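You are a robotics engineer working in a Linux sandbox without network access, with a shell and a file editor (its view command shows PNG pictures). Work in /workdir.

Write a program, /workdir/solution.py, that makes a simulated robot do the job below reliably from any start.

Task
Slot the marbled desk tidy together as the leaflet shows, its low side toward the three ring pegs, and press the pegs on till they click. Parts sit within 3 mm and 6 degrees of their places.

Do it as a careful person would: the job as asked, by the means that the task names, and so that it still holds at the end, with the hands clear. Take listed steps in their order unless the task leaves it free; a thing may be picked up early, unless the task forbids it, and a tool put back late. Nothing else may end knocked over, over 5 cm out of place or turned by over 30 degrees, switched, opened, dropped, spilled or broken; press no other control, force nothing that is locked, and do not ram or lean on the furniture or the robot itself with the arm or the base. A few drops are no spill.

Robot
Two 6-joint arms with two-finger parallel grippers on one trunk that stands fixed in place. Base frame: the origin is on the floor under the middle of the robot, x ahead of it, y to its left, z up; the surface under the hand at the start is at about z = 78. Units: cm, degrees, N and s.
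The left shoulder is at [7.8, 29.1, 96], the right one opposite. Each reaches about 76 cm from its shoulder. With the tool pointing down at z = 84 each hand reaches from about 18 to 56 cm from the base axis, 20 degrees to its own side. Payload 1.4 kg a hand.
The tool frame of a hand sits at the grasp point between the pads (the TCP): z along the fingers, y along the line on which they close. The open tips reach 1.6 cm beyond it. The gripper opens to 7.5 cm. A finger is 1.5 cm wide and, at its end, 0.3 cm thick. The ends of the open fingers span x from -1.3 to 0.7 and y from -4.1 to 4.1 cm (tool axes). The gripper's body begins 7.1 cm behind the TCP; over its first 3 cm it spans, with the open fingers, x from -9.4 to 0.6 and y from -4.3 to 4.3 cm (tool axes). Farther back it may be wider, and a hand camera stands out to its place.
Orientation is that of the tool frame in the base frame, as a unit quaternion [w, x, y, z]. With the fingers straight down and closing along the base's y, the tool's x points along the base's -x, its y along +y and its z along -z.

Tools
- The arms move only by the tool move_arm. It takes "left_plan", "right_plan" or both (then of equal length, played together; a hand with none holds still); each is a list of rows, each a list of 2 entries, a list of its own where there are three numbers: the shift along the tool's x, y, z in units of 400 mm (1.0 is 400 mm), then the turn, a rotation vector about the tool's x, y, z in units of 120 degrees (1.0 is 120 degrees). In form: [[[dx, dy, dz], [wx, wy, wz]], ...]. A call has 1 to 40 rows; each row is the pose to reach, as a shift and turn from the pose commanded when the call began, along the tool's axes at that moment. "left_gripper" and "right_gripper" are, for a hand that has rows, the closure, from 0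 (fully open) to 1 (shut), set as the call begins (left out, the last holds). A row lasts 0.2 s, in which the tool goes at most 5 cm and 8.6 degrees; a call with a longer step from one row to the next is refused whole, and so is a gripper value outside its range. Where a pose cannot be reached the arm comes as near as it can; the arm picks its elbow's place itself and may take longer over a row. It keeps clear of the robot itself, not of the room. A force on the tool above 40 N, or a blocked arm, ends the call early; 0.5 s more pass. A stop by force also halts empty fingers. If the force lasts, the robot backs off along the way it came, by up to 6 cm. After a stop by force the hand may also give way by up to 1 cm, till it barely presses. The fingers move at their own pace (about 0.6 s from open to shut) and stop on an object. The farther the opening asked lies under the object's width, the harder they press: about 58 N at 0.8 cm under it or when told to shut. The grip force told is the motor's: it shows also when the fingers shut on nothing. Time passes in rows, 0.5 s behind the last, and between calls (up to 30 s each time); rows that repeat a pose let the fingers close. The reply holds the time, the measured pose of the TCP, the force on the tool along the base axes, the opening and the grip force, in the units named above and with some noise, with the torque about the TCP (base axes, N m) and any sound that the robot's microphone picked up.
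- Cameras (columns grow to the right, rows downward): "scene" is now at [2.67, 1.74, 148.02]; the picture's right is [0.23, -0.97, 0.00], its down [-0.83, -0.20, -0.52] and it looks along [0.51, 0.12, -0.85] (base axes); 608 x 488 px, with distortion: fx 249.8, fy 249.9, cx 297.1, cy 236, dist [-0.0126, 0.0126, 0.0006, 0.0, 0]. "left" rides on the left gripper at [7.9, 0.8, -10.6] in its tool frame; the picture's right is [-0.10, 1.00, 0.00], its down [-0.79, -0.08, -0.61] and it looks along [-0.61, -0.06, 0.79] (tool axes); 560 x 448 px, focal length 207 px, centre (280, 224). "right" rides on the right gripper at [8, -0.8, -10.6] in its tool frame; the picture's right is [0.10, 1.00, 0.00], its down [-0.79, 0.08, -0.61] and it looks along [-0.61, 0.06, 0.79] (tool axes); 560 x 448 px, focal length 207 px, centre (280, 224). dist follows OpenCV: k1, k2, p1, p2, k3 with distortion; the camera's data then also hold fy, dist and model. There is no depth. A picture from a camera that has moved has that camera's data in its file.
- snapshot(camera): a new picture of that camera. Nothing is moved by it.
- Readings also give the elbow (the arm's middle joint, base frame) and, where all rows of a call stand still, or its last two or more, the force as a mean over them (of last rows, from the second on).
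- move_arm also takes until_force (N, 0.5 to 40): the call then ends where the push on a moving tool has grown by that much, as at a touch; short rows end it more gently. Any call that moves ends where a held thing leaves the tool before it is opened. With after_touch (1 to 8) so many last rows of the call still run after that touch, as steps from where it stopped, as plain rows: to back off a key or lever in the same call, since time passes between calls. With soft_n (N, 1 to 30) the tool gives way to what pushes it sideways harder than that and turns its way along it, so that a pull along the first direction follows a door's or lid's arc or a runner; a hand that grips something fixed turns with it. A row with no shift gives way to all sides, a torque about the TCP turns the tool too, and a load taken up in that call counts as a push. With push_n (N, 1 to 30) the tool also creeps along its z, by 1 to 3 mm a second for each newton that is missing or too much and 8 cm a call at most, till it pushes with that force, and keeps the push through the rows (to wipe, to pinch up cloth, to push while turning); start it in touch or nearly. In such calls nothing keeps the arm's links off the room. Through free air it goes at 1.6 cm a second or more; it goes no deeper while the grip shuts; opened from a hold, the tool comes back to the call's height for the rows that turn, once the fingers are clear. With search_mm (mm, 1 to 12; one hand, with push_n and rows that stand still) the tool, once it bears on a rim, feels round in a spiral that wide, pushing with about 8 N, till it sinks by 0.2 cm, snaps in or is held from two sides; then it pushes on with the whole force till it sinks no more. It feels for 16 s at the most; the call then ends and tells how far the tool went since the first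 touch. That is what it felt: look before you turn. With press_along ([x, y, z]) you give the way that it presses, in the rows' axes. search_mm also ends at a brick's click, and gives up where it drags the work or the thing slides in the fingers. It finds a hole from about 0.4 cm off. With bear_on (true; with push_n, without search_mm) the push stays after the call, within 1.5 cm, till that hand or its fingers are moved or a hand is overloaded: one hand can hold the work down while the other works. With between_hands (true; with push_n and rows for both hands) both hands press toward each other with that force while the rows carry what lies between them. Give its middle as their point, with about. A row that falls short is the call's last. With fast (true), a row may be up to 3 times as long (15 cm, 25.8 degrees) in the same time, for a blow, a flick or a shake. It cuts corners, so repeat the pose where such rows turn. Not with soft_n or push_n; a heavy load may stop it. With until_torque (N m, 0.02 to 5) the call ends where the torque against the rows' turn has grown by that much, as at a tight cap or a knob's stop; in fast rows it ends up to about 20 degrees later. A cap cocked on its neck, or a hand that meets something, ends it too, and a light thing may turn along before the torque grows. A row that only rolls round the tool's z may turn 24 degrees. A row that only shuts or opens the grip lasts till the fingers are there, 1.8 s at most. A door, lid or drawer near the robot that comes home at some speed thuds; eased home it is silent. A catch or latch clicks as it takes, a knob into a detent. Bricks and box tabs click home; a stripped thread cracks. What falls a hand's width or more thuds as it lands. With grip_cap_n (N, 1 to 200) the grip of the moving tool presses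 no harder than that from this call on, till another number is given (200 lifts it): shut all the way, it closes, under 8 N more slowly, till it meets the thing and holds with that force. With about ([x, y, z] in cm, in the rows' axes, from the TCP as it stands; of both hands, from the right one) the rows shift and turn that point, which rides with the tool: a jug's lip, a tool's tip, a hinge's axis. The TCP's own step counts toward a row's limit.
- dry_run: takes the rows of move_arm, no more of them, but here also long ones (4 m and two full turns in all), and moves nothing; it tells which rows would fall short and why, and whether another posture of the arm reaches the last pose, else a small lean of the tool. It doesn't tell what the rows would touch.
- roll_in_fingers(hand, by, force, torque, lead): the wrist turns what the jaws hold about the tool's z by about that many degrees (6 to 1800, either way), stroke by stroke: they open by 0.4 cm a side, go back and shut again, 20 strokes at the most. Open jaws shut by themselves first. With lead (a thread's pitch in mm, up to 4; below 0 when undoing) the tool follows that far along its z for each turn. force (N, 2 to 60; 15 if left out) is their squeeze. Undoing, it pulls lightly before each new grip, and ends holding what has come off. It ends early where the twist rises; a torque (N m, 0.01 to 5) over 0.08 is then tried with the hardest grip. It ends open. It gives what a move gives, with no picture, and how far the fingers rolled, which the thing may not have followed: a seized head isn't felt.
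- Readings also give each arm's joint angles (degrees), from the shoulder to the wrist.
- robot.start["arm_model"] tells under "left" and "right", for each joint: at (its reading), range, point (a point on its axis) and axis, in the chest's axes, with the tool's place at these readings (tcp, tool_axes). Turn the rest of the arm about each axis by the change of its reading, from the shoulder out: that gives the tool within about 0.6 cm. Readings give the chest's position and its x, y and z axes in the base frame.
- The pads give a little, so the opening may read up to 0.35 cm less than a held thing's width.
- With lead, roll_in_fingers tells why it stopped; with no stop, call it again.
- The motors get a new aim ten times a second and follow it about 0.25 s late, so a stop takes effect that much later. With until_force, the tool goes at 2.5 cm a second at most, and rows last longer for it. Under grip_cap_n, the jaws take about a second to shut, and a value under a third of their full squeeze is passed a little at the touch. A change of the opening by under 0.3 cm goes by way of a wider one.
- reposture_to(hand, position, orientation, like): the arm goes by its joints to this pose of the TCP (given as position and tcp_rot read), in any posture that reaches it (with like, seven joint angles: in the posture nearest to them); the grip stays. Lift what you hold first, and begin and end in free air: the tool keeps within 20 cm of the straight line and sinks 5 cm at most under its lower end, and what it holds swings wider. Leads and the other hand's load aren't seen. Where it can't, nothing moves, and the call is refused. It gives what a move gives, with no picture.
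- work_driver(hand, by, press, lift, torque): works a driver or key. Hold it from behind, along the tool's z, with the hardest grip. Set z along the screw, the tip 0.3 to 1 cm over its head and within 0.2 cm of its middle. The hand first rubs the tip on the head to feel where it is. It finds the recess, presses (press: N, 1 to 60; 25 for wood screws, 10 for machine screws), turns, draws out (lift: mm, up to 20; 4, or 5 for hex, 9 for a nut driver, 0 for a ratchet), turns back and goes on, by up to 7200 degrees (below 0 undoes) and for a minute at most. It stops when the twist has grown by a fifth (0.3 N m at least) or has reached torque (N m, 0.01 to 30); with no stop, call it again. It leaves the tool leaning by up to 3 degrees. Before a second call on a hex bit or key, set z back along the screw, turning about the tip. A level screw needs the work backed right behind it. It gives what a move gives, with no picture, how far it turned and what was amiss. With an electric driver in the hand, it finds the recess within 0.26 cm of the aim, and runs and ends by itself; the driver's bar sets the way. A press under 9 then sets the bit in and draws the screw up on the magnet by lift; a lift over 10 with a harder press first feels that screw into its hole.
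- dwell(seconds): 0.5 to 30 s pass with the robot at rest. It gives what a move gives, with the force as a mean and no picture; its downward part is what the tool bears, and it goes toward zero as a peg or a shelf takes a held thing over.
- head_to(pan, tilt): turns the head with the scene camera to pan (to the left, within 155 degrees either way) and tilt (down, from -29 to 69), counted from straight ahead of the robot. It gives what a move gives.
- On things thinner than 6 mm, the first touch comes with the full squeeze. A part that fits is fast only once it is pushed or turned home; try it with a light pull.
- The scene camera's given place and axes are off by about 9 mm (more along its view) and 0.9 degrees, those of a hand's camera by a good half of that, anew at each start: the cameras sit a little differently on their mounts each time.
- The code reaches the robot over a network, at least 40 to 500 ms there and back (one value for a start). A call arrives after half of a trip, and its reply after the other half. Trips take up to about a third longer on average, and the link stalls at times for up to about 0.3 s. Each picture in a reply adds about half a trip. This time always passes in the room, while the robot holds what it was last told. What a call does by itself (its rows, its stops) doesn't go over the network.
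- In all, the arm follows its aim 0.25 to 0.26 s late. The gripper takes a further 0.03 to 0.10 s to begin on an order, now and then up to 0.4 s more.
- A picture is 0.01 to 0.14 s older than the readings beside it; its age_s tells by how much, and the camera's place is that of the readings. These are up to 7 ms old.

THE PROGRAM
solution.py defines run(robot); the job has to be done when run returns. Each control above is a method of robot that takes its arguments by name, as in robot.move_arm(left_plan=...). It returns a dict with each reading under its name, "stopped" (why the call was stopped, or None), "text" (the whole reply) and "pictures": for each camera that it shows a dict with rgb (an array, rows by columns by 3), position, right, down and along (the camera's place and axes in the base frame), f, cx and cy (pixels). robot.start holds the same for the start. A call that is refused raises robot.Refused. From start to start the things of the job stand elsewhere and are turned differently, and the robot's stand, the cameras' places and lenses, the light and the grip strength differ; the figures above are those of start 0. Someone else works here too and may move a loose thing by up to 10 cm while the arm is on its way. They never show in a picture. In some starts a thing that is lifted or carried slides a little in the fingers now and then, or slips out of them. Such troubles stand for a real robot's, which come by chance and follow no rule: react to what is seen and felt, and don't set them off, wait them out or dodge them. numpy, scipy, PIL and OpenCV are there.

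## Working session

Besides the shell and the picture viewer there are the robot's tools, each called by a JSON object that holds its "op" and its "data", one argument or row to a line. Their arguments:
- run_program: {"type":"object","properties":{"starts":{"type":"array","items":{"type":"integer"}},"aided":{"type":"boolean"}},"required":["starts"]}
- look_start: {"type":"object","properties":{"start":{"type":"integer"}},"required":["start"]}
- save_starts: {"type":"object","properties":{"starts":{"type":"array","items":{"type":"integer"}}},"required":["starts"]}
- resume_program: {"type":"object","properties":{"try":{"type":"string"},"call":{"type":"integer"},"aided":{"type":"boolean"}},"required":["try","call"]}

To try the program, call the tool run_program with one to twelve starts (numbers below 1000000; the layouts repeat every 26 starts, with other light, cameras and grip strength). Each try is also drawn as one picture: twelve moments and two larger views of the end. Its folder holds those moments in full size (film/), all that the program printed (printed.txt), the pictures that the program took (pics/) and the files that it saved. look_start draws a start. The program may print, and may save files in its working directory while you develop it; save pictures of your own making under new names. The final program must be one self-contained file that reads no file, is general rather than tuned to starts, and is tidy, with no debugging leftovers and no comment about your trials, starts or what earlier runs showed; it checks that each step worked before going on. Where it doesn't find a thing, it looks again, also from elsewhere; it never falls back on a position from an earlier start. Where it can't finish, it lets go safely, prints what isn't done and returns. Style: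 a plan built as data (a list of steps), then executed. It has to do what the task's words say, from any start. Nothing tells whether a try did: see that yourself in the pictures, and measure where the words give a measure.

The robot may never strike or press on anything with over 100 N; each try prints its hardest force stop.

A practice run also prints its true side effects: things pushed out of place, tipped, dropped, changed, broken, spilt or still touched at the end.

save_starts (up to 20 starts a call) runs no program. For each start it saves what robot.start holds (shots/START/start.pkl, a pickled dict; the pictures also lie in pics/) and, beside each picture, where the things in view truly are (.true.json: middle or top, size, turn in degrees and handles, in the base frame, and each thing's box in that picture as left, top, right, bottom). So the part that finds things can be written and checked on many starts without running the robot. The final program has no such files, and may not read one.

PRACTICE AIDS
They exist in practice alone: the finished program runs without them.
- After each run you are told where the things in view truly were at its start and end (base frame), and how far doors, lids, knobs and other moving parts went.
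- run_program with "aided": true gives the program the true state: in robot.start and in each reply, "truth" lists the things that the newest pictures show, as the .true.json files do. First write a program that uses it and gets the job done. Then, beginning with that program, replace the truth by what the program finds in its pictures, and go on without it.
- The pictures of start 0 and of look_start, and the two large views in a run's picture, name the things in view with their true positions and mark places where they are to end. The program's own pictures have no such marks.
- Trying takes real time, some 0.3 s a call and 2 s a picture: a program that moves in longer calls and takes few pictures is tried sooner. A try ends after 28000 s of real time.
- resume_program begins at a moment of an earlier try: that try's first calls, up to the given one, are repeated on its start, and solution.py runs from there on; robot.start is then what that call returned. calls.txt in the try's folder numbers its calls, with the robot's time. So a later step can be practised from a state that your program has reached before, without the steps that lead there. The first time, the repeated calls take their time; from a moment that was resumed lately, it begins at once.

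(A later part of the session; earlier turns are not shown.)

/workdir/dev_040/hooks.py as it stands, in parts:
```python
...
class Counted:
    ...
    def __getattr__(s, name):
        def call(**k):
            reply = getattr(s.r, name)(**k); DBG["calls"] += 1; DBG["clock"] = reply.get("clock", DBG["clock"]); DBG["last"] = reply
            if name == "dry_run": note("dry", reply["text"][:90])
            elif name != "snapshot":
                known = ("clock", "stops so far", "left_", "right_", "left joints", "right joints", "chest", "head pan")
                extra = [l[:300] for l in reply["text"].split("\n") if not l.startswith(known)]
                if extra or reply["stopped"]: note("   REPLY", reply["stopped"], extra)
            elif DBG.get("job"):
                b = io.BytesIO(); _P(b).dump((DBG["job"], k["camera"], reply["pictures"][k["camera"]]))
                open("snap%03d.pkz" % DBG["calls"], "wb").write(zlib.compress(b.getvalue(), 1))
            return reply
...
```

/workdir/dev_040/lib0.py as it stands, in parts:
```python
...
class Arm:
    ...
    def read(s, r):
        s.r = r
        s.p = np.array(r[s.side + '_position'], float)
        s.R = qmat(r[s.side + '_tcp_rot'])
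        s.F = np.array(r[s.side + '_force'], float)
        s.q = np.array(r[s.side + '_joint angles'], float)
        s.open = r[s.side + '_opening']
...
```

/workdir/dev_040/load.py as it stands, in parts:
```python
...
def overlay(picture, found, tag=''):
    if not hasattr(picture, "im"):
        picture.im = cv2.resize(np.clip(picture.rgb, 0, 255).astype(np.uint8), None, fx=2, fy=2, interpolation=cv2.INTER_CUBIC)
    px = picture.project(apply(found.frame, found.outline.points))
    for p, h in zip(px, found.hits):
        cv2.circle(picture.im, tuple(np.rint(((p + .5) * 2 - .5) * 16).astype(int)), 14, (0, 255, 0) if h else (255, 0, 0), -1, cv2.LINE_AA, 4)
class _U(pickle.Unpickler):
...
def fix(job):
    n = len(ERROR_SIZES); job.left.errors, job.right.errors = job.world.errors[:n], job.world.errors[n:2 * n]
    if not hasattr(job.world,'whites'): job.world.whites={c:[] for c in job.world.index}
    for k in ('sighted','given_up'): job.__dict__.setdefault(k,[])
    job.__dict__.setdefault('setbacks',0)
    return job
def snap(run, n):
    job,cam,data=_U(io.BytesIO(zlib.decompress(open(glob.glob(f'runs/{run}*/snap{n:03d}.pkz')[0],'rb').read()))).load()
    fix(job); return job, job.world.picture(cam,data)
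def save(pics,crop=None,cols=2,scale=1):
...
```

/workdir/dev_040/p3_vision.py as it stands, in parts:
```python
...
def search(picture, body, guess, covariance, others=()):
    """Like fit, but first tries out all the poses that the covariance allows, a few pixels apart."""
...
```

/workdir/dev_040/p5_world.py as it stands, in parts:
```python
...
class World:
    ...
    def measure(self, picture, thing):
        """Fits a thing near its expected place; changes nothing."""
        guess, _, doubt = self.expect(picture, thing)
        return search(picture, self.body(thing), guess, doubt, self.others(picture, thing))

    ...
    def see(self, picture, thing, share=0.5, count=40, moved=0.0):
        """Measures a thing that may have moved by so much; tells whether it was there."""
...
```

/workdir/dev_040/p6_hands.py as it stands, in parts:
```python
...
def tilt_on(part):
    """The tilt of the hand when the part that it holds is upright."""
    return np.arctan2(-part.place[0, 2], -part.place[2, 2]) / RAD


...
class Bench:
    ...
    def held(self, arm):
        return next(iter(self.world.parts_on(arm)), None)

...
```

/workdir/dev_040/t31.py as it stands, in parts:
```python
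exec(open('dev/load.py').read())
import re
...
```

View /workdir/pics/a.png

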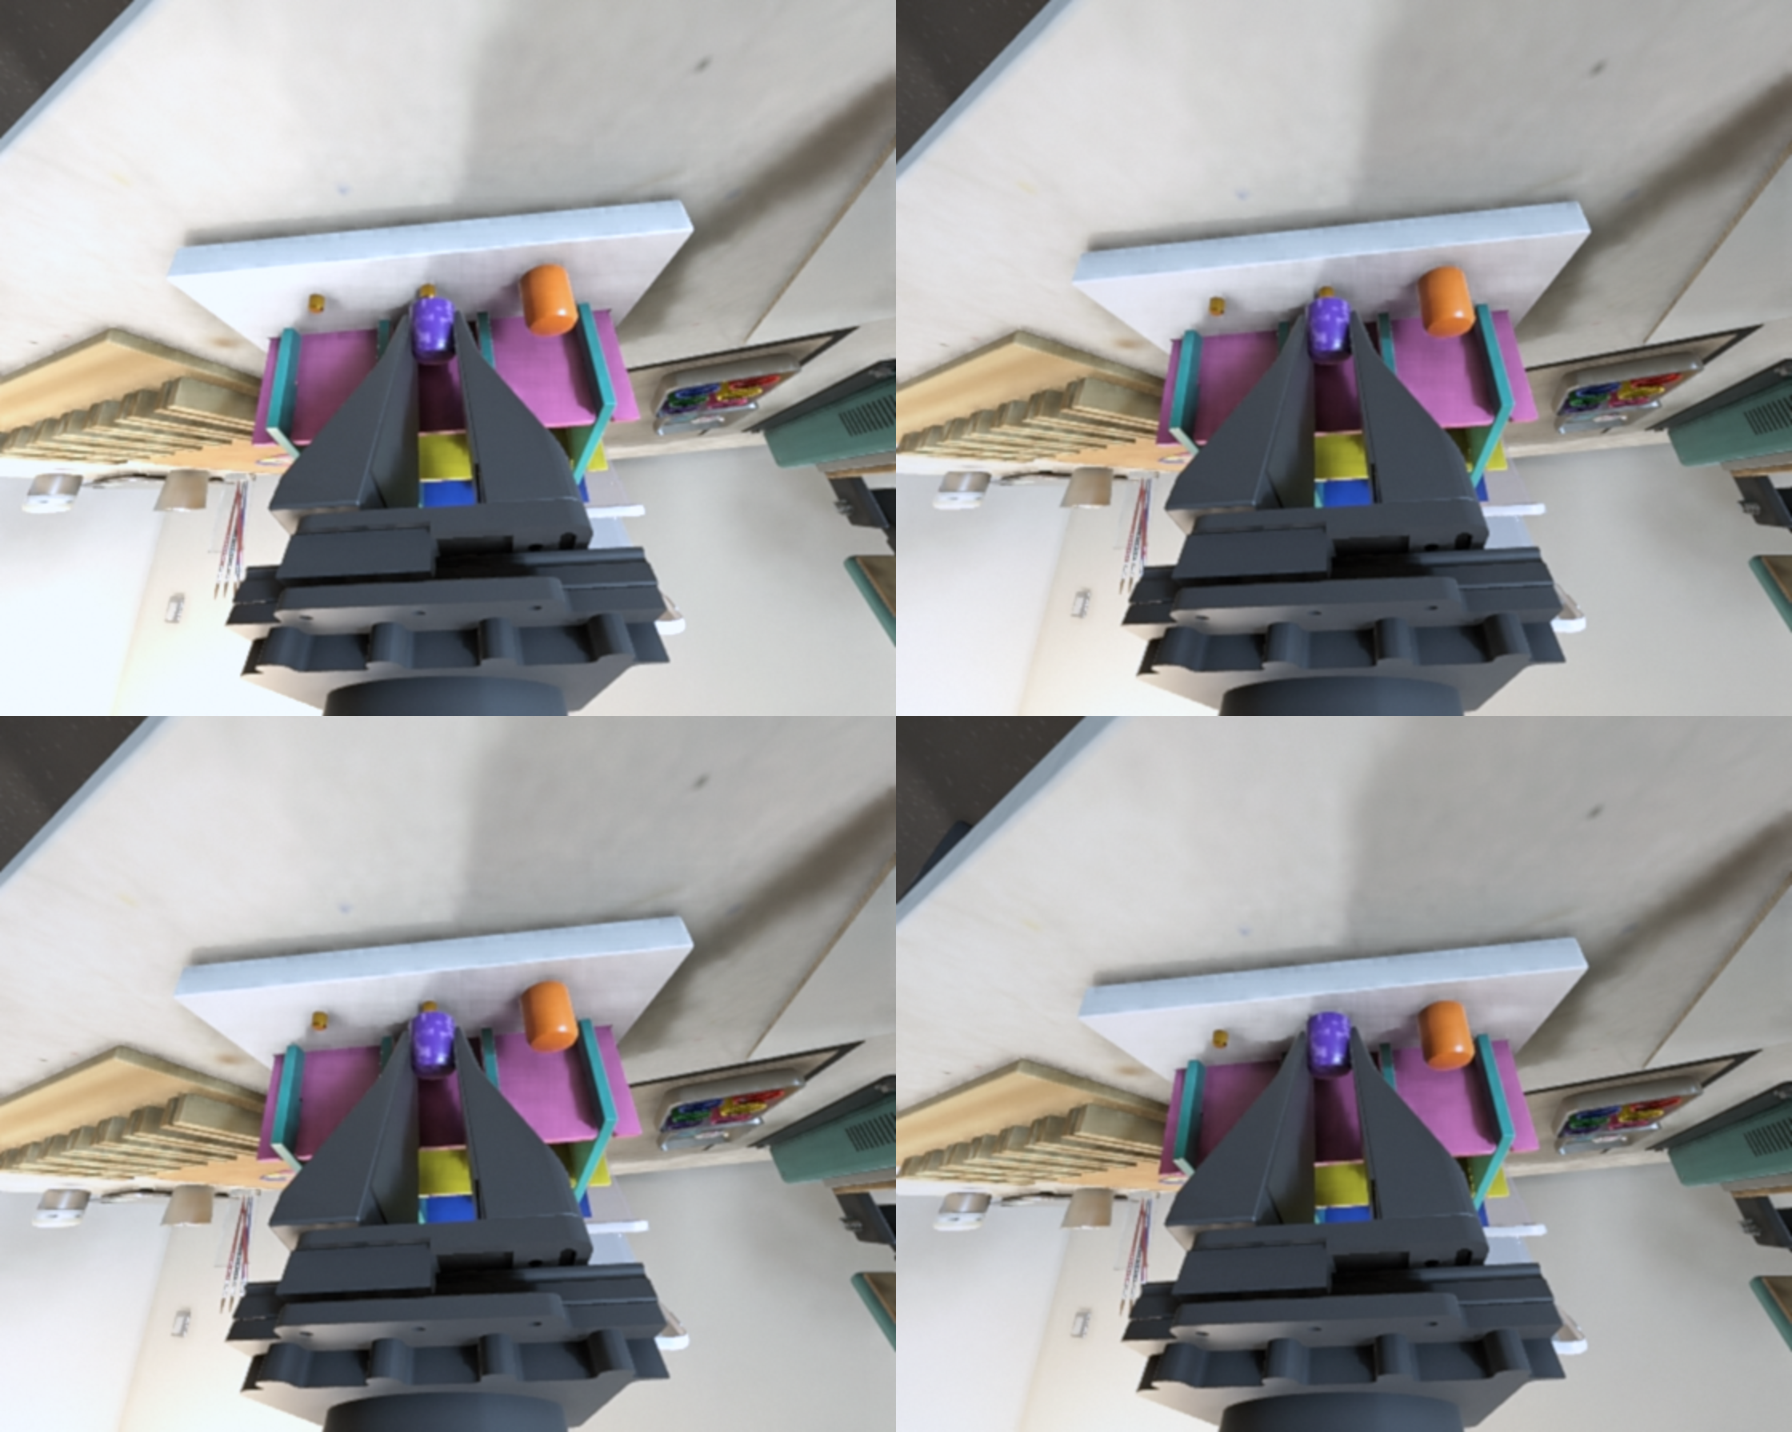

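```bash
cd /workdir; cat > /tmp/s.py <<'E'
exec(open('dev/load.py').read())
import re,os
rows=[]
for f in sorted(glob.glob('runs/03[489]_start*/log.txt')+glob.glob('runs/040_start*/log.txt')):
    k=0
    for l in open(f):
        if 'gripped' in l: k=0
        m=re.search(r'^ *(\d+) .* touch \[(.*?)\] \[(.*?)\]',l)
        if m:
            k+=1; n=int(m.group(1)); fn=f.replace('log.txt','snap%03d.pkz'%n)
            if k>1 or not os.path.exists(fn): continue
            job=fix(_U(io.BytesIO(zlib.decompress(open(fn,'rb').read()))).load()[0])
            peg=job.held(job.left); t=np.array(m.group(2).split(),float); F=np.array(m.group(3).split(),float)
            rows.append((tilt_on(peg),job.world.pegs.index(peg),t[0],t[2],F[2],peg.place[0,3],peg.place[2,3]))
r=np.array(rows)
for lo,hi in ((20,27.5),(27.5,29.3),(29.3,30.7),(30.7,33),(33,37),(37,50)):
    s=r[(r[:,0]>=lo)&(r[:,0]<hi)]
    if len(s): print(lo,hi,len(s),'missed',(s[:,3]>0.42).sum(),'mean F',s[:,4].mean().round(1),'max F',s[:,4].max())
print(r[(r[:,3]>0.42)|(r[:,4]>13)|(r[:,0]<28)])
print(r[:,5:].mean(0),r[:,5:].std(0))
E
python3 /tmp/s.py
```

```text
20 27.5 4 missed 2 mean F 16.1 max F 27.2
29.3 30.7 99 missed 9 mean F 7.7 max F 24.3
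30.7 33 5 missed 0 mean F 6.5 max F 6.9
33 37 20 missed 4 mean F 9.0 max F 22.0
37 50 8 missed 2 mean F 9.3 max F 16.4
[[26.99  1.    0.15 -0.01  6.4   0.37  2.07]
 [33.92  1.    0.28  0.58 22.    0.73  1.96]
 [30.03  0.    0.24  0.56 12.6   0.64  1.97]
 [34.85  1.    0.57  0.5  16.7   0.76  1.92]
 [26.58  2.    0.1   0.18  5.4   0.49  2.03]
 [30.04  0.    0.34  0.49 11.6   0.68  1.99]
 [40.64  2.    0.14 -0.07 16.4   0.74  1.85]
 [34.9   1.    0.64  0.51  8.8   0.56  1.94]
 [40.38  2.    0.99  0.54  9.2   0.58  1.8 ]
 [30.    2.    0.33  0.52 24.3   0.63  2.02]
 [29.75  0.    0.04  0.5  10.9   0.62  1.88]
 [30.34  0.    0.25  0.51 10.8   0.65  1.85]
 [30.08  1.    0.19  0.49 14.    0.52  1.98]
 [29.72  2.    0.29  0.51 14.4   0.56  1.9 ]
 [39.7   1.    0.5   0.44  8.4   0.83  1.7 ]
 [34.3   0.    0.26  0.54 20.5   0.57  2.03]
 [26.6   1.    0.33  0.81 27.2   0.69  1.44]
 [26.58  1.    0.24  0.74 25.3   0.72  1.54]
 [30.16  2.    0.03 -0.04 14.3   0.55  1.95]
 [30.08  1.    0.25  0.54 22.7   0.62  1.9 ]
 [30.22  2.    0.18  0.53 14.7   0.59  1.94]]
[0.58 1.95] [0.12 0.11]
```

```bash
cd /workdir; awk '$1>=400 && $1<=425' runs/040_start218/log.txt | grep -v dry | cut -c1-150; awk '$1>=470 && $1<=490' runs/040_start218/log.txt | grep "peg\|grip" | cut -c1-150; python3 - <<'E'
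exec(open('dev/load.py').read())
pics=[]
for n in (416,418,420,423):
    try: job,p=snap('040_start218',n)
    except Exception as e: print(n,e); continue
    peg=job.held(job.left); print(n,peg.place[:3,3],tilt_on(peg))
    job.world.see(p,job.base); f=job.world.measure(p,peg); overlay(p,f); pics.append(p)
save(pics,crop=(440,300,660,520),cols=4,scale=2)
E
```

```text
400  624 see right rack 0.87 68 [ 0.    0.02  0.06 -0.08 -0.08  0.07]
400  624 patches purple [array([35.03, 14.47]), array([38.12, 46.78])]
400  624 examine [0.98 0.6  0.71 0.83 0.66 0.62 0.43 0.64 0.66 0.81 0.7  0.57 0.42]
400  624 choose right purple peg [('1.00', 30)] [35.03 14.47 78.9 ] 0.0
405  636 see left rack 0.91 127 [-0.   -0.1  -0.07 -0.04  0.04 -0.09]
405  636 see left purple peg 0.93 28 [ 0.02 -0.03 -0.    0.01 -0.01  0.93]
407  638 see left rack 0.89 142 [ 0.02 -0.05 -0.04  0.09 -0.   -0.03]
407  638 see left purple peg 0.92 33 [ 0.01 -0.04 -0.02  0.01 -0.03 -1.17]
409  640 see left rack 0.90 121 [ 0.06  0.15 -0.04  0.01  0.07  0.13]
409  640 see left purple peg 0.84 32 [ 0.01  0.01 -0.02 -0.01 -0.02  0.7 ]
411  641 see left rack 0.83 104 [ 0.06  0.05  0.04 -0.02 -0.02  0.07]
411  641 see left purple peg 0.75 30 [-0.   -0.01 -0.    0.02  0.    0.47]
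412  643 gripped 1.68 58.6 [-0.1  0.3  1.9]
416  648 see left base 0.79 298 [ 0.05 -0.02  0.01  0.02  0.1  -0.11]
416  648 see left purple peg 0.75 12 [ 0.04 -0.    0.05  0.01  0.12 -0.  ]
418  650 see left base 0.82 280 [ 0.18  0.07 -0.02 -0.02  0.08 -0.16]
418  650 see left purple peg 0.19 3 [ 0.   -0.    0.01  0.    0.01  0.  ]
418  650 see left purple peg 0.40 6 [ 0.1   0.    0.26 -0.    1.09  0.  ]
420  652 see left base 0.63 208 [ 0.06  0.04  0.03  0.12 -0.03 -0.09]
420  652 see left purple peg 0.50 7 [-0.49  0.01  0.09 -0.01 -4.85  0.  ]
421  654 hover [ 0.09  0.05  0.95  0.2  -0.32 -0.09]
423  656 SURPRISE [ 0.15 -0.14 -0.52 -0.23 -0.29 -0.23]
423  656 see left base 0.64 210 [ 0.16 -0.14 -0.53 -0.23 -0.46 -0.39]
423  656 see left purple peg 0.50 7 [-0.01  0.01 -0.01 -0.01  0.03  0.  ]
423  656 touch [ 0.33  0.09  0.81 -0.06 -0.3   0.91] [-9.6  0.5 27.2]
425  659 SURPRISE [-0.17  0.19  0.49  0.24  0.24 -0.07]
425  659 see left base 0.61 201 [-0.18  0.19  0.49  0.25  0.35  0.02]
425  659 see left purple peg 0.50 7 [-0.01  0.   -0.   -0.    0.08  0.  ]
471  720 see left purple peg 0.97 29 [-0.02 -0.06 -0.    0.01  0.   -1.58]
473  722 see left purple peg 0.86 31 [-0.02 -0.06 -0.    0.02  0.   -2.15]
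475  724 see left purple peg 0.89 34 [-0.01 -0.05  0.02  0.04  0.01  0.27]
477  725 see left purple peg 0.85 33 [-0.01 -0.03  0.    0.04  0.    0.18]
478  727 gripped 1.68 58.9 [-0.7  0.   0.5]
482  732 see left purple peg 0.78 14 [ 0.05 -0.01  0.07  0.01  0.14 -0.  ]
484  736 see left purple peg 0.28 5 [ 0.   -0.    0.    0.    0.02 -0.  ]
484  736 see left purple peg 0.40 6 [ 0.07 -0.    0.23  0.    0.69 -0.  ]
486  740 see left purple peg 0.53 8 [-0.4   0.01  0.07 -0.01 -4.23 -0.  ]
490  746 see left purple peg 0.53 8 [-0.01  0.   -0.   -0.01  0.26  0.  ]
416 [0.59 0.   1.98] 30.239577722371138
    see left base 0.79 298 [ 0.05 -0.02  0.01  0.02  0.1  -0.11]
418 [ 0.54 -0.    1.96] 30.355997500040374
    see left base 0.82 280 [ 0.18  0.07 -0.02 -0.02  0.08 -0.16]
420 [ 0.33 -0.    1.78] 31.442351522660957
    see left base 0.63 208 [ 0.06  0.04  0.03  0.12 -0.03 -0.09]
423 [0.69 0.01 1.44] 26.597402943258288
    SURPRISE [ 0.15 -0.14 -0.52 -0.23 -0.29 -0.23]
    see left base 0.64 210 [ 0.16 -0.14 -0.53 -0.23 -0.46 -0.39]
```

View /workdir/pics/a.png

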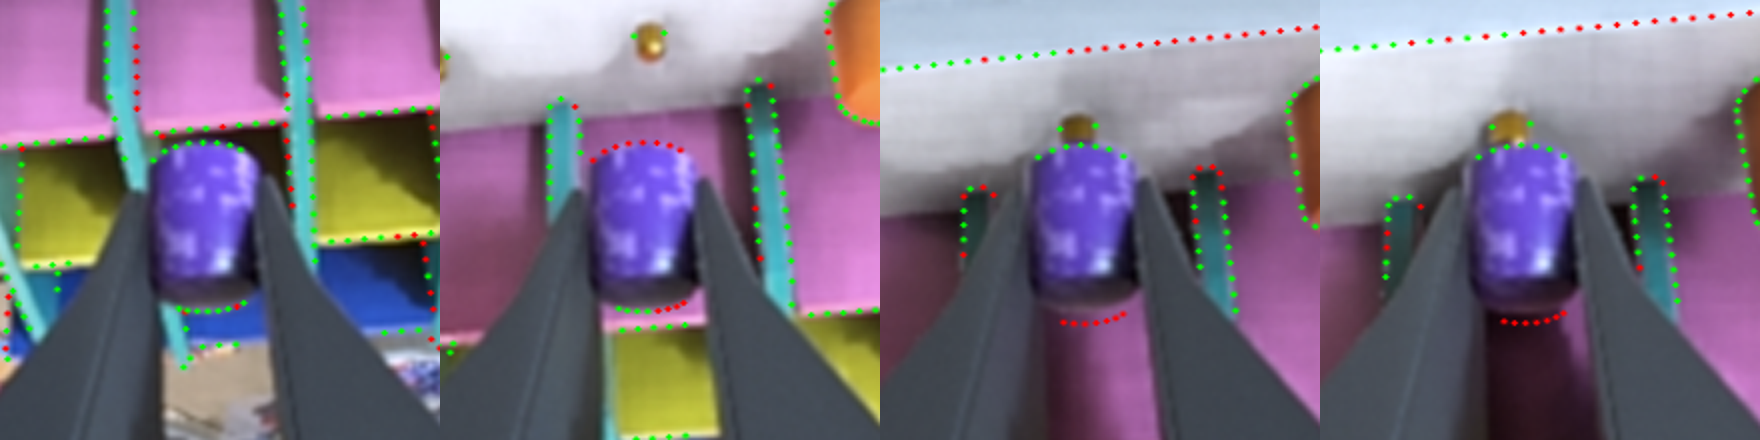

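```bash
cd /workdir; cat > /tmp/s.py <<'E'
import glob,re,numpy as np
np.set_printoptions(precision=2,suppress=True,linewidth=200)
sh={'orange':[],'purple':[]}
for f in sorted(glob.glob('runs/03[01489]_start*/log.txt')+glob.glob('runs/040_start*/log.txt')):
    L=open(f).read().split('\n'); held=False; prev=None; ev=[]
    for l in L:
        m=re.search(r'gripped (\S+)',l)
        if m: held=1.3<float(m.group(1))<2; ev=[]
        if 'choose' in l and 'peg' in l or '=====' in l or 'examine' in l: held=False
        m=re.search(r'^ *(\d+) +\d+ see (\w+) (\w+) peg (\S+) (\d+) \[(.*?)\]',l)
        if m and held:
            n=int(m.group(1)); d=np.array(m.group(6).split(),float)
            if prev and prev[0]==n:
                print(f[5:17],n,m.group(3),'first',prev[1],'wide',m.group(4),m.group(5),d[[0,2,4]])
            else: sh[m.group(3)].append(float(m.group(4)))
            prev=(n,m.group(4))
for k,v in sh.items(): print(k,len(v),np.percentile(v,[2,10,25,50,75]))
E
python3 /tmp/s.py
```

```text
030_start104 399 orange first 0.41 wide 0.56 9 [0.07 0.03 1.64]
030_start104 403 orange first 0.44 wide 0.94 15 [ 0.16 -0.14  4.01]
030_start106 523 purple first 0.44 wide 0.44 8 [0.02 0.05 0.16]
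030_start106 594 orange first 0.44 wide 0.44 7 [-0.01  0.05  0.32]
030_start108 311 orange first 0.44 wide 0.44 7 [0.07 0.05 1.8 ]
030_start108 315 orange first 0.38 wide 0.69 11 [ 0.24 -0.22  5.49]
030_start108 391 orange first 0.06 wide 0.43 6 [0.17 0.16 1.68]
030_start108 393 orange first 0.43 wide 0.43 6 [-0.03  0.03 -0.84]
030_start108 395 orange first 0.43 wide 0.64 9 [ 0.17 -0.2   7.31]
030_start110 470 orange first 0.43 wide 0.40 8 [-0.25 -0.45 -2.7 ]
030_start110 472 orange first 0.05 wide 0.43 6 [0.31 0.49 1.94]
030_start118 427 purple first 0.08 wide 0.31 4 [-0.05  0.07  0.14]
030_start119 479 orange first 0.35 wide 0.67 10 [0.08 0.18 0.9 ]
030_start121 579 purple first 0.44 wide 0.50 9 [ 0.02  0.03 -0.02]
030_start121 581 purple first 0.44 wide 0.44 7 [-0.02 -0.   -0.43]
030_start123 486 orange first 0.36 wide 0.43 6 [0.11 0.05 1.44]
030_start123 490 orange first 0.43 wide 0.43 6 [ 0.06 -0.04  1.87]
031_start134 328 orange first 0.41 wide 0.81 13 [ 0.21 -0.22  6.7 ]
031_start134 364 purple first 0.29 wide 0.68 13 [ 0.03 -0.12  1.33]
031_start137 427 orange first 0.00 wide 1.00 13 [0.23 0.14 4.53]
031_start138 500 orange first 0.43 wide 0.43 6 [0.07 0.02 0.06]
031_start138 528 orange first 0.36 wide 0.85 22 [ 0.61 -0.29  6.72]
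031_start141 409 orange first 0.44 wide 0.80 12 [0.12 0.01 6.08]
031_start146 418 purple first 0.41 wide 0.44 8 [-0.04  0.03  1.06]
031_start150 359 orange first 0.44 wide 0.65 11 [ 0.08 -0.06  2.87]
034_start155 353 orange first 0.44 wide 0.50 8 [ 0.01 -0.    0.93]
034_start155 437 orange first 0.44 wide 0.50 8 [0.01 0.02 1.46]
034_start159 412 purple first 0.38 wide 0.38 5 [0.02 0.09 0.44]
034_start159 414 purple first 0.40 wide 0.46 6 [0.02 0.09 0.29]
034_start160 355 purple first 0.06 wide 0.41 9 [-0.52 -0.45 -2.38]
034_start160 357 purple first 0.00 wide 0.72 13 [0.54 0.33 6.3 ]
034_start161 417 orange first 0.13 wide 0.76 13 [-0.13 -0.07  0.62]
034_start162 598 purple first 0.40 wide 0.84 16 [ 0.2  -0.04  2.13]
034_start162 600 purple first 0.20 wide 0.80 16 [ 0.02 -0.17 -1.41]
034_start164 459 orange first 0.43 wide 0.43 6 [ 0.01 -0.01  0.05]
038_start167 558 orange first 0.44 wide 0.67 10 [ 0.09 -0.12  3.28]
038_start169 525 purple first 0.44 wide 1.00 15 [ 0.26 -0.06  5.89]
038_start171 536 orange first 0.40 wide 0.78 14 [ 0.21 -0.23  5.81]
038_start172 470 orange first 0.06 wide 0.85 17 [ 0.03 -0.29  2.74]
038_start174 330 orange first 0.44 wide 0.47 8 [-0.01 -0.01  0.38]
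038_start174 401 purple first 0.22 wide 0.59 10 [-0.3   0.14 -2.87]
038_start174 403 purple first 0.25 wide 0.88 14 [ 0.22 -0.08  4.52]
038_start175 434 orange first 0.40 wide 0.40 6 [ 0.03 -0.01 -0.  ]
038_start175 508 orange first 0.06 wide 0.80 12 [0.21 0.11 4.81]
038_start176 474 purple first 0.43 wide 0.43 6 [ 0.03 -0.01  0.14]
039_start170 504 purple first 0.45 wide 0.55 6 [0.04 0.01 0.05]
039_start173 552 purple first 0.41 wide 0.47 8 [-0.    0.01  0.13]
039_start173 628 orange first 0.35 wide 0.35 6 [ 0.05 -0.03  0.56]
039_start180 440 orange first 0.43 wide 0.46 6 [-0.06  0.04  0.11]
039_start180 618 orange first 0.44 wide 1.00 16 [0.29 0.   5.05]
039_start184 521 orange first 0.41 wide 0.41 7 [-0.02 -0.    0.5 ]
039_start190 606 orange first 0.43 wide 0.43 6 [ 0.02 -0.02  0.05]
039_start197 503 orange first 0.43 wide 0.47 7 [ 0.03 -0.04  0.19]
039_start197 505 orange first 0.43 wide 0.43 6 [-0.02  0.02  0.22]
039_start197 617 orange first 0.00 wide 0.43 6 [0.16 0.12 1.16]
039_start197 619 orange first 0.43 wide 0.43 6 [-0.    0.01  0.22]
039_start201 506 purple first 0.31 wide 0.87 13 [ 0.18 -0.02  6.24]
039_start201 546 orange first 0.38 wide 0.87 13 [ 0.17 -0.    5.08]
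040_start205 403 purple first 0.41 wide 0.94 15 [0.13 0.02 5.03]
040_start205 437 orange first 0.44 wide 0.93 14 [0.16 0.06 4.59]
040_start207 369 purple first 0.33 wide 1.00 12 [0.16 0.02 4.47]
040_start209 362 orange first 0.44 wide 0.73 11 [ 0.17 -0.14  4.13]
040_start209 407 purple first 0.40 wide 0.40 6 [-0.01  0.03  0.25]
040_start211 432 purple first 0.43 wide 0.43 6 [-0.03  0.01  0.05]
040_start211 498 orange first 0.44 wide 0.56 10 [0.16 0.06 2.3 ]
040_start217 480 purple first 0.43 wide 0.43 6 [0.04 0.04 0.4 ]
040_start217 482 purple first 0.43 wide 0.43 6 [ 0.02 -0.02 -0.09]
040_start218 418 purple first 0.19 wide 0.40 6 [0.1  0.26 1.09]
040_start218 441 purple first 0.36 wide 0.56 9 [ 0.26 -0.22  3.73]
040_start218 484 purple first 0.28 wide 0.40 6 [0.07 0.23 0.69]
040_start220 576 orange first 0.43 wide 0.43 6 [-0.    0.03  0.04]
orange 714 [0.4  0.5  0.61 0.81 0.94]
purple 364 [0.28 0.5  0.58 0.83 0.94]
```

```bash
cd /workdir; grep -n "0.4, 6" dev/p8*.py; ls dev; cat dev/ed.py
```

```text
130:            self.world.see(picture, peg, 0.4, 6, spread(0.3, 0.01, 0.3, 0.1, 6, 0))
dbg.py
e1.py
e2.py
ed.py
final.py
hooks.py
kin.pkl
lg.sh
lib0.py
load.py
mont.py
old_p6_skills.py
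ov.py
p1_geom.py
p2_shapes.py
p3_vision.py
p4_arm.py
p5_world.py
p6_hands.py
p7_panels.py
p8_pegs.py
p9_plan.py
t1.py
t10.py
t11.py
t12.py
t13.py
t14.py
t15.py
t16.py
t17.py
t18.py
t19.py
t2.py
t20.py
t21.py
t22.py
t23.py
t24.py
t25.py
t26.py
t27.py
t28.py
t29.py
t3.py
t30.py
t31.py
t32.py
t33.py
t34.py
t35.py
t36.py
t37.py
t38.py
t39.py
t4.py
t5.py
t6.py
t7.py
t8.py
t9.py
def sub(f, a, b, n=1):
    import glob; f=glob.glob(f'/workdir/dev/{f}_*.py')[0]
    s=open(f).read(); assert s.count(a)>=1, (f,a); s=s.replace(a,b) if n==0 else s.replace(a,b,n); open(f,'w').write(s)
def cut(f, start, end, new=''):
    import glob; f=glob.glob(f'/workdir/dev/{f}_*.py')[0]
    s=open(f).read(); i=s.index(start); j=s.index(end,i) if end else len(s); open(f,'w').write(s[:i]+new+s[j:])
```

```bash
cd /workdir; cat dev/p8_pegs.py
```

```text
# ---------------------------------------------------------------- the pegs

PEG_OPENING = 3.0
LYING = shift(-PEG_HEIGHT / 2, 0, PEG_RADIUS) @ spin(y=90)
PEG_POSES = [np.eye(4)] + [spin(z=yaw) @ LYING for yaw in range(0, 360, 30)]
PATCH = spread(0.3, 0.3, 0.05, 0.3, 0.3, 10)
HEADINGS = (0, -25, 25, -50, 50, -75, 75, -100, 100)      # from the arm's own direction
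ASIDES = np.array([30, 15, 45, 0, -15, -30])  # of a view of a peg
LOOKOUTS = (("scene", (0, 0)), ("right", (0, 18)), ("left", (0, -18)), ("left", (0, 0)), ("scene", (-7, 0)))
STUD_TILTS = (30, 35, 27, 40)                 # a steeper hand gets between the cross panels
LOW_TILTS = (-33, 43)                         # beyond these, the gripper or its camera meets the table


def peg_hold(tilt):
    """The tool in a peg's frame, with the middle of the fingertips on the peg."""
    return hand((0, 0, 1.2), 0, tilt) @ shift(z=-0.95)


def standing(frame):
    return frame[2, 2] > 0.7


def axis_of(frame):
    return np.arctan2(frame[1, 2], frame[0, 2]) / RAD


def foot_fits(picture, frame):
    """Whether a lying peg is that way round: the end that faces the camera has a dark hole only if it is the foot."""
    seen = inv(picture.camera) @ frame
    foot_near = inv(seen)[2, 3] < PEG_HEIGHT / 2
    disc = grid(span(0.6, 0.1), span(0.6, 0.1), [0 if foot_near else PEG_HEIGHT])
    light = read_at(picture.rgb.max(2), picture.project(apply(seen, disc))[None])[0]
    radius = np.linalg.norm(disc[:, :2], axis=1)
    ratio = np.percentile(light[radius < 0.35], 15) / np.percentile(light[(radius > 0.4) & (radius < 0.65)], 70)
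    note("hole", foot_near, ratio)
    return (ratio < 0.7) == foot_near


class Job(Panels):
    def __init__(self, robot):
        super().__init__(robot)
        self.failed_grasps, self.sighted, self.given_up = [], [], []

    def level_at(self, point):
        """The height of what a peg at that point rests on."""
        beyond = np.abs(apply(inv(self.rack.frame), (*point[:2], TABLE))[:2]) - BOARD_HALF
        return TABLE + BOARD_HEIGHT * (beyond.max() < 0.7 * PEG_RADIUS)

    def patches(self, picture, colour):
        """Places where the picture shows a patch of that colour and of a peg's size, the likeliest first."""
        found, beyond = [], wrap(picture.hsv[..., 0] - COLOURS[colour][0])
        for limit in (5, 9, 14, 45):      # brightly lit wood may pass for orange, but is yellower
            like = picture.likeness(colour) * picture.free * (beyond < limit)
            _, labels, stats, pixels = cv2.connectedComponentsWithStats((like > 0.5).astype(np.uint8))
            for label in np.flatnonzero(stats[:, cv2.CC_STAT_AREA] > 3)[1:]:
                point = picture.on_level(pixels[label], TABLE + 1.5)[0]
                point = picture.on_level(pixels[label], self.level_at(point) + PEG_HEIGHT / 2)[0]
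                area = stats[label, cv2.CC_STAT_AREA] * (apply(inv(picture.camera), point)[2] / picture.f[0]) ** 2
                x, y, _ = apply(inv(self.rack.frame), point)
                if 0.4 < area < 9 and -25 < x < 18.5 and -35 < y < 48:
                    strange = abs(np.log(area / 4)) + max(0, abs(x) - 15.5) / 2 + max(0, abs(y) - 21) / 10
                    strange += max(0, beyond[labels == label].mean() - 5) / 8 - like[labels == label].mean()
                    found.append((strange, point))
        fitted, points = [peg.frame[:3, 3] for peg in self.world.pegs if peg.on is self.base], []
        for _, point in sorted(found, key=lambda entry: entry[0]):
            if all(np.linalg.norm((point - other)[:2]) > 2 for other in fitted + points):
                points.append(point)
        note("patches", colour, [p[:2] for p in points[:5]])
        return points

    def view_of(self, arm, point, headings):
        """A pose along one of the headings from which a hand's camera has a clear view of that point, or None."""
        tidy = [(shape, self.base.frame @ place) for shape, place in self.world.body(self.base)]
        around = point + grid([-1, 1], [-1, 1], [0])
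        for heading, tilt in grid(headings, (15, 25, 35, 45)):
            low = hand(point, heading, tilt) @ shift(z=-8)
            if arm.room(low) > ROOM and (high := self.above(arm, low)) is not None:
                view = low if self.world.clearance(low, PEG_OPENING + 1) > 1.5 else high
                if not hidden(around, (view @ arm.mount)[:3, 3], tidy).any():
                    return view
        return None

    def view(self, arm, point, headings):
        """A picture of that point from the first of the headings that gives a view."""
        view = self.view_of(arm, point, headings)
        if view is not None:
            self.travel(self.use(arm), view, opening=PEG_OPENING + 1)
            if view[2, 3] < TRAVEL - 0.5:
                arm.line(view)
        picture = self.world.picture(arm.side)
        self.world.see(picture, self.rack)
        return picture

    def examine(self, arm, peg, point):
        """Tells whether the patch near that point is the peg. It takes two views to tell how a peg rests."""
        world, shares, bearing = self.world, np.zeros(len(PEG_POSES)), arm.bearing(point)
        for side in (-1, 1):
            picture = self.view(arm, point, bearing + side * ASIDES)
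            near = [other for other in self.patches(picture, peg.colour) if np.linalg.norm(other - point) < 12]
            if not near:
                return False
            patch = min(near, key=lambda other: np.linalg.norm(other - point))
            places = [flat(*patch[:2], self.level_at(patch), 0) @ way for way in PEG_POSES]
            fitting = np.array([found.share for found in world.trials(picture, peg, places, PATCH)])
            shares += fitting / 2
            if fitting.max() > 0.6:
                point = patch
            note("examine", shares)
        shares[0] += 0.03
        if shares.max() < 0.6 or not world.choose(picture, peg, [places[shares.argmax()]], PATCH, 0.45, 8):
            return False
        if not standing(peg.frame):
            axis = wrap(2 * (axis_of(peg.frame) - bearing)) / 2
            picture = self.view(arm, point, bearing + axis * np.array([1, 0.7, 0.4]))
            world.see(picture, peg, 0.5, 8, own_axes(peg.frame, PATCH))
            if not foot_fits(picture, peg.frame):
                world.put(peg, None, peg.frame @ shift(z=PEG_HEIGHT) @ spin(x=180), own_axes(peg.frame, PATCH))
        return True

    def use(self, arm):
        self.park(self.other(arm))
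        return arm

    def gauge_peg(self, arm, peg, stand):
        """Measures the rack or the base, and how the peg sits in the fingers."""
        picture = self.look(arm, stand)
        if arm.opening < 1.3:
            raise Trouble(f"the {peg.name} has slipped out")
        if not self.world.see(picture, peg, 0.45, 6, spread(0.03, 0.01, 0.03, 0.1, 0.5, 0)):
            self.world.see(picture, peg, 0.4, 6, spread(0.3, 0.01, 0.3, 0.1, 6, 0))

    def awkwardness(self, point):
        """How often a peg near that point has seemed out of reach."""
        return sum(np.linalg.norm(point - other) < 3 for other in self.given_up)

    def find_peg(self, peg):
        """Looks for patches of its colour from above, and then at each of them from close by."""
        for camera, aside in LOOKOUTS:
            for arm in (self.left, self.right):
                self.park(arm, aside if camera in ("scene", arm.side) else (0, 0))
            picture = self.world.picture(camera)
            if not self.world.see(picture, self.rack) and camera == "scene":
                self.find_rack()
            patches = {colour: self.patches(picture, colour) for colour in ("orange", "purple")}
            loose = [other.colour for other in self.world.pegs if other.on is not self.base]
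            self.sighted = [point for colour, points in patches.items() for point in points[:loose.count(colour)]]
            for point in sorted(patches[peg.colour][:4], key=self.awkwardness):
                arms = [arm for arm in (self.left, self.right)
                        if self.view_of(arm, point, arm.bearing(point) + ASIDES) is not None]
                arms.sort(key=lambda arm: np.linalg.norm(point - arm.points[0]) - 8 * (arm is self.left))
                if arms and self.examine(arms[self.awkwardness(point) % len(arms)], peg, point):
                    return
        raise Trouble(f"the {peg.name} is not to be seen")

    def free(self, arm, tool, peg):
        """Whether the open hand can come down to that pose and go up again."""
        return (all(self.world.clearance(lifted(tool, by), PEG_OPENING, peg) > 0.2 for by in (0, 1, 2.5))
                and arm.room(tool, lifted(tool, 4)) > ROOM and self.above(arm, tool) is not None
                and not any(np.abs(six_of(inv(failed) @ tool)).max() < 12 for failed in self.failed_grasps)
                and not arm.meets_robot(shift(-1.5, 0, -0.7) @ tool))

    def grasps(self, arm, peg, frame, tilts):
        """Ways to take a peg that has this pose: its frame turned about its axis, the hold's tilt, and the tool."""
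        if standing(frame):
            bearing = arm.bearing(frame[:3, 3])
            ways = [(flat(*frame[:3, 3], bearing + heading), tilt, 0) for heading in HEADINGS for tilt in tilts]
        else:
            level = flat(*frame[:3, 3], axis_of(frame)) @ spin(y=90)
            ways = [(level @ spin(z=180 * (tilt < 0)), tilt, 0.15) for tilt in tilts]
        for turned, tilt, higher in ways:
            tool = lifted(turned @ peg_hold(tilt), higher)
            if self.free(arm, tool, peg):
                yield turned, tilt, tool

    def spots(self, peg):
        """Free places on the near side of the rack's board."""
        others = self.sighted + [other.frame[:3, 3] for other in self.world.pegs if other.known and other is not peg]
        points = [apply(self.rack.frame, (-7.2, y, 0)) for y in (12, 15.5, 6, 0, -6)]
        return [point for point in points if all(np.linalg.norm((point - other)[:2]) > 4.5 for other in others)]

    def stands(self, arm, peg, tilt):
        """Poses, upright or leaning a little, in which that hold can set a peg down for the left hand."""
        lean = tilt - np.clip(tilt, *LOW_TILTS)
        for point in self.spots(peg):
            if abs(lean) < 22 and any(self.grasps(self.left, peg, pose(point), STUD_TILTS[:1])):
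                for heading in HEADINGS:
                    upright = flat(*point, arm.bearing(point) + heading)
                    frame = lifted(upright, abs(lean) * RAD * PEG_RADIUS) @ spin(y=lean)
                    if self.free(arm, frame @ peg_hold(tilt), peg):
                        yield frame

    def lays(self, arm, peg, tilt):
        """Poses in which that hold can lay a peg down, so that a hand can then stand it up."""
        for point in self.spots(peg):
            for yaw in range(0, 360, 30):
                frame = flat(*point, yaw) @ LYING @ spin(z=180 * (tilt < 0))
                if self.free(arm, lifted(frame @ peg_hold(tilt), 0.15), peg) and any(self.ways_to_stand(peg, frame)):
                    yield frame

    def ways_to_stand(self, peg, frame):
        tilts = (20, 35, 5) if standing(frame) else (-47, 57, -54, 63)
        for arm in (self.left, self.right):
            for turned, tilt, tool in self.grasps(arm, peg, frame, tilts):
                for target in self.stands(arm, peg, tilt):
                    yield arm, turned, tool, target

    def ways_to_lay(self, peg, frame):
        for arm in (self.right, self.left):
            for turned, tilt, tool in self.grasps(arm, peg, frame, (90, -90, -70, 110, -55, 125)):
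                for target in self.lays(arm, peg, tilt):
                    yield arm, turned, tool, target

    def take_peg(self, arm, peg, turned, tool):
        world = self.world
        origin = peg.frame[:3, 3]
        follow = lambda frame: pose(peg.frame[:3, 3] - origin) @ frame
        self.failed_grasps.append(tool)
        self.travel(self.use(arm), tool, opening=PEG_OPENING)
        for height in (4, 2.2, 0, None):
            picture = world.picture(arm.side)
            world.see(picture, self.rack)
            if not world.see(picture, peg, 0.4, 7) and height is not None:
                peg.place = None
                raise Trouble(f"the {peg.name} is not where it was")
            if height is not None:
                arm.line(lifted(follow(tool), height), pace=1.0 + height / 4)
        arm.settle(follow(tool), tries=3)
        self.close(arm, 2 * PEG_RADIUS)
        self.failed_grasps = []
        self.sighted = [point for point in self.sighted if np.linalg.norm(point - origin) > 3]
        held = inv(arm.tool) @ follow(turned)
        held[1, 3] = 0
        world.put(peg, arm, held, spread(0.05, 0.03, 0.05, 0.3, 0.5, 0.01))
        arm.line(lifted(arm.tool, 3), pace=1.0)

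    def set_peg(self, arm, peg, target):
        """Sets the held peg down on the rack's board."""
        place = inv(self.rack.frame) @ target
        tool = lambda height: lifted(self.rack.frame @ place, height) @ inv(peg.place)
        self.travel(arm, tool(0))
        for height in (2.5, 0):
            self.gauge_peg(arm, peg, self.rack)
            arm.line(tool(height), pace=0.3 + height / 2)
        arm.grip(PEG_OPENING)
        near, peg.on, peg.place = peg.frame[:3, 3], None, None
        arm.line(lifted(arm.tool, 3), pace=1.0)
        self.examine(arm, peg, near)

    def put_away(self, arm):
        peg = self.held(arm)
        if peg in self.world.pegs:
            targets = chain(self.stands(arm, peg, tilt_on(peg)), self.lays(arm, peg, tilt_on(peg)))
            self.set_peg(arm, peg, first(targets, "there is no room for a peg"))
        else:
            super().put_away(arm)

    def fetch_peg(self, peg, seat):
        """Gets a peg upright into the left hand, by way of the rack's board if it lies or is too far off."""
        for _ in range(5):
            if peg.on is self.left and 24 < tilt_on(peg) < 46:
                if self.left.room(self.base.frame @ seat @ inv(peg.place)) > 1:
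                    return
            for arm in (self.left, self.right):
                self.put_away(arm)
            if not peg.known:
                self.find_peg(peg)
            self.park(self.right)
            tilts = [tilt for tilt in STUD_TILTS if self.left.room(self.base.frame @ seat @ peg_hold(tilt)) > ROOM]
            for turned, _, tool in self.grasps(self.left, peg, peg.frame, tilts if standing(peg.frame) else ()):
                return self.take_peg(self.left, peg, turned, tool)
            self.park(self.left)
            ways_to_lay = () if standing(peg.frame) else self.ways_to_lay(peg, peg.frame)
            way = next(chain(self.ways_to_stand(peg, peg.frame), ways_to_lay), None)
            if way is None:
                self.given_up.append(peg.frame[:3, 3])
                self.failed_grasps, peg.place = [], None
                raise Trouble(f"the {peg.name} is out of reach")
            arm, turned, tool, target = way
            note("relay", arm.side, standing(peg.frame), six_of(tool), six_of(target))
            self.take_peg(arm, peg, turned, tool)
            self.set_peg(arm, peg, target)
        raise Trouble(f"the {peg.name} does not stay standing")

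    def press_home(self, peg, seat, clicked):
        """Presses a peg that has found its stud. A click between two calls is not heard; then its height tells."""
        arm = self.left
        for push in (10, 18, 26):
            with suppress(Trouble):      # the click itself may count as a blow
                arm.send([arm.joints] * 8, push_n=push, press_along=(-arm.tool[2, :3]).tolist())
            note("pressed", push, arm.force)
            if clicked():
                return True
        self.touched(arm, self.base)
        self.gauge_peg(arm, peg, self.base)
        miss = (inv(self.base.frame @ seat) @ peg.frame)[:3, 3]
        note("silent", miss)
        return np.linalg.norm(miss[:2]) < 0.6 and miss[2] < 0.25

    def fit_peg(self, number, facing):
        """Sets a peg on its stud and presses it till it clicks."""
        arm, world, peg = self.left, self.world, self.world.pegs[number]
        if peg.on is self.base:
            return
        seat = flat(STUD_X[number], STUD_Y, 0.1, 90)
        self.survey()
        if self.astray(facing, 4.5, 20):
            self.put_away(arm)
        if not self.held(arm):
            self.turn_base(facing)
        self.fetch_peg(peg, seat)
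        tool = lambda x, y, z: self.base.frame @ seat @ shift(x, y, z) @ inv(peg.place)
        miss = lambda: six_of(inv(self.base.frame @ seat) @ peg.frame)
        clicked = lambda: arm.heard.rfind("snap") > arm.heard.rfind("pop")
        self.rise(arm)
        arm.swing(tool(-3, 0, 10))
        for x, z in ((-1.5, 4), (0, 1.2)):
            self.gauge_peg(arm, peg, self.base)
            arm.line(tool(x, 0, z))
        self.gauge_peg(arm, peg, self.base)
        if not 22 < tilt_on(peg) < 54:
            raise Trouble(f"the {peg.name} has turned between the fingers")
        arm.heard, y = "", 0.0
        for x in (0.07, -0.07, 0.2, -0.2):
            arm.settle(tool(x, y, 0.9), (0.06, 0.05, 0.06), 4)
            note("hover", miss())
            arm.line(tool(x, y, -0.15), pace=0.15)
            world.loosen(self.base)
            self.gauge_peg(arm, peg, self.base)
            note("touch", miss(), arm.force)
            if clicked() or (np.abs(miss()[:3]) < (0.5, 0.3, 0.42)).all() and self.press_home(peg, seat, clicked):
                world.put(peg, self.base, seat, SLOTTED)
                self.mark_base()
                world.loosen(self.base)
                arm.grip(2 * PEG_RADIUS + 0.6)
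                arm.line(arm.tool @ shift(z=-4), pace=1.0)
                self.look(arm, self.base)
                return
            y = np.clip(y - 0.4 * (miss()[1] - y), -0.12, 0.12)      # a peg that misses slides farther off its stud
            arm.line(lifted(arm.tool, 1.5), pace=0.5)
            world.loosen(self.base)
            self.gauge_peg(arm, peg, self.base)
        self.put_away(arm)
        raise Trouble(f"the {peg.name} does not click")

    def finish(self):
        for arm in (self.left, self.right):
            self.put_away(arm)
        for arm in (self.left, self.right):
            self.park(arm)

    def give_up(self):
        """Lowers whatever a hand still holds till it touches, and lets go of it there."""
        for arm in (self.left, self.right):
            part = self.held(arm)
            if part:
                part.on = None
                with suppress(Trouble):
                    arm.line(lifted(arm.tool, TABLE - (arm.tool @ part.place)[2, 3]), pace=0.5, until_force=6)
                part.place = None
                arm.grip(PEG_OPENING)
                self.withdraw(arm)
```

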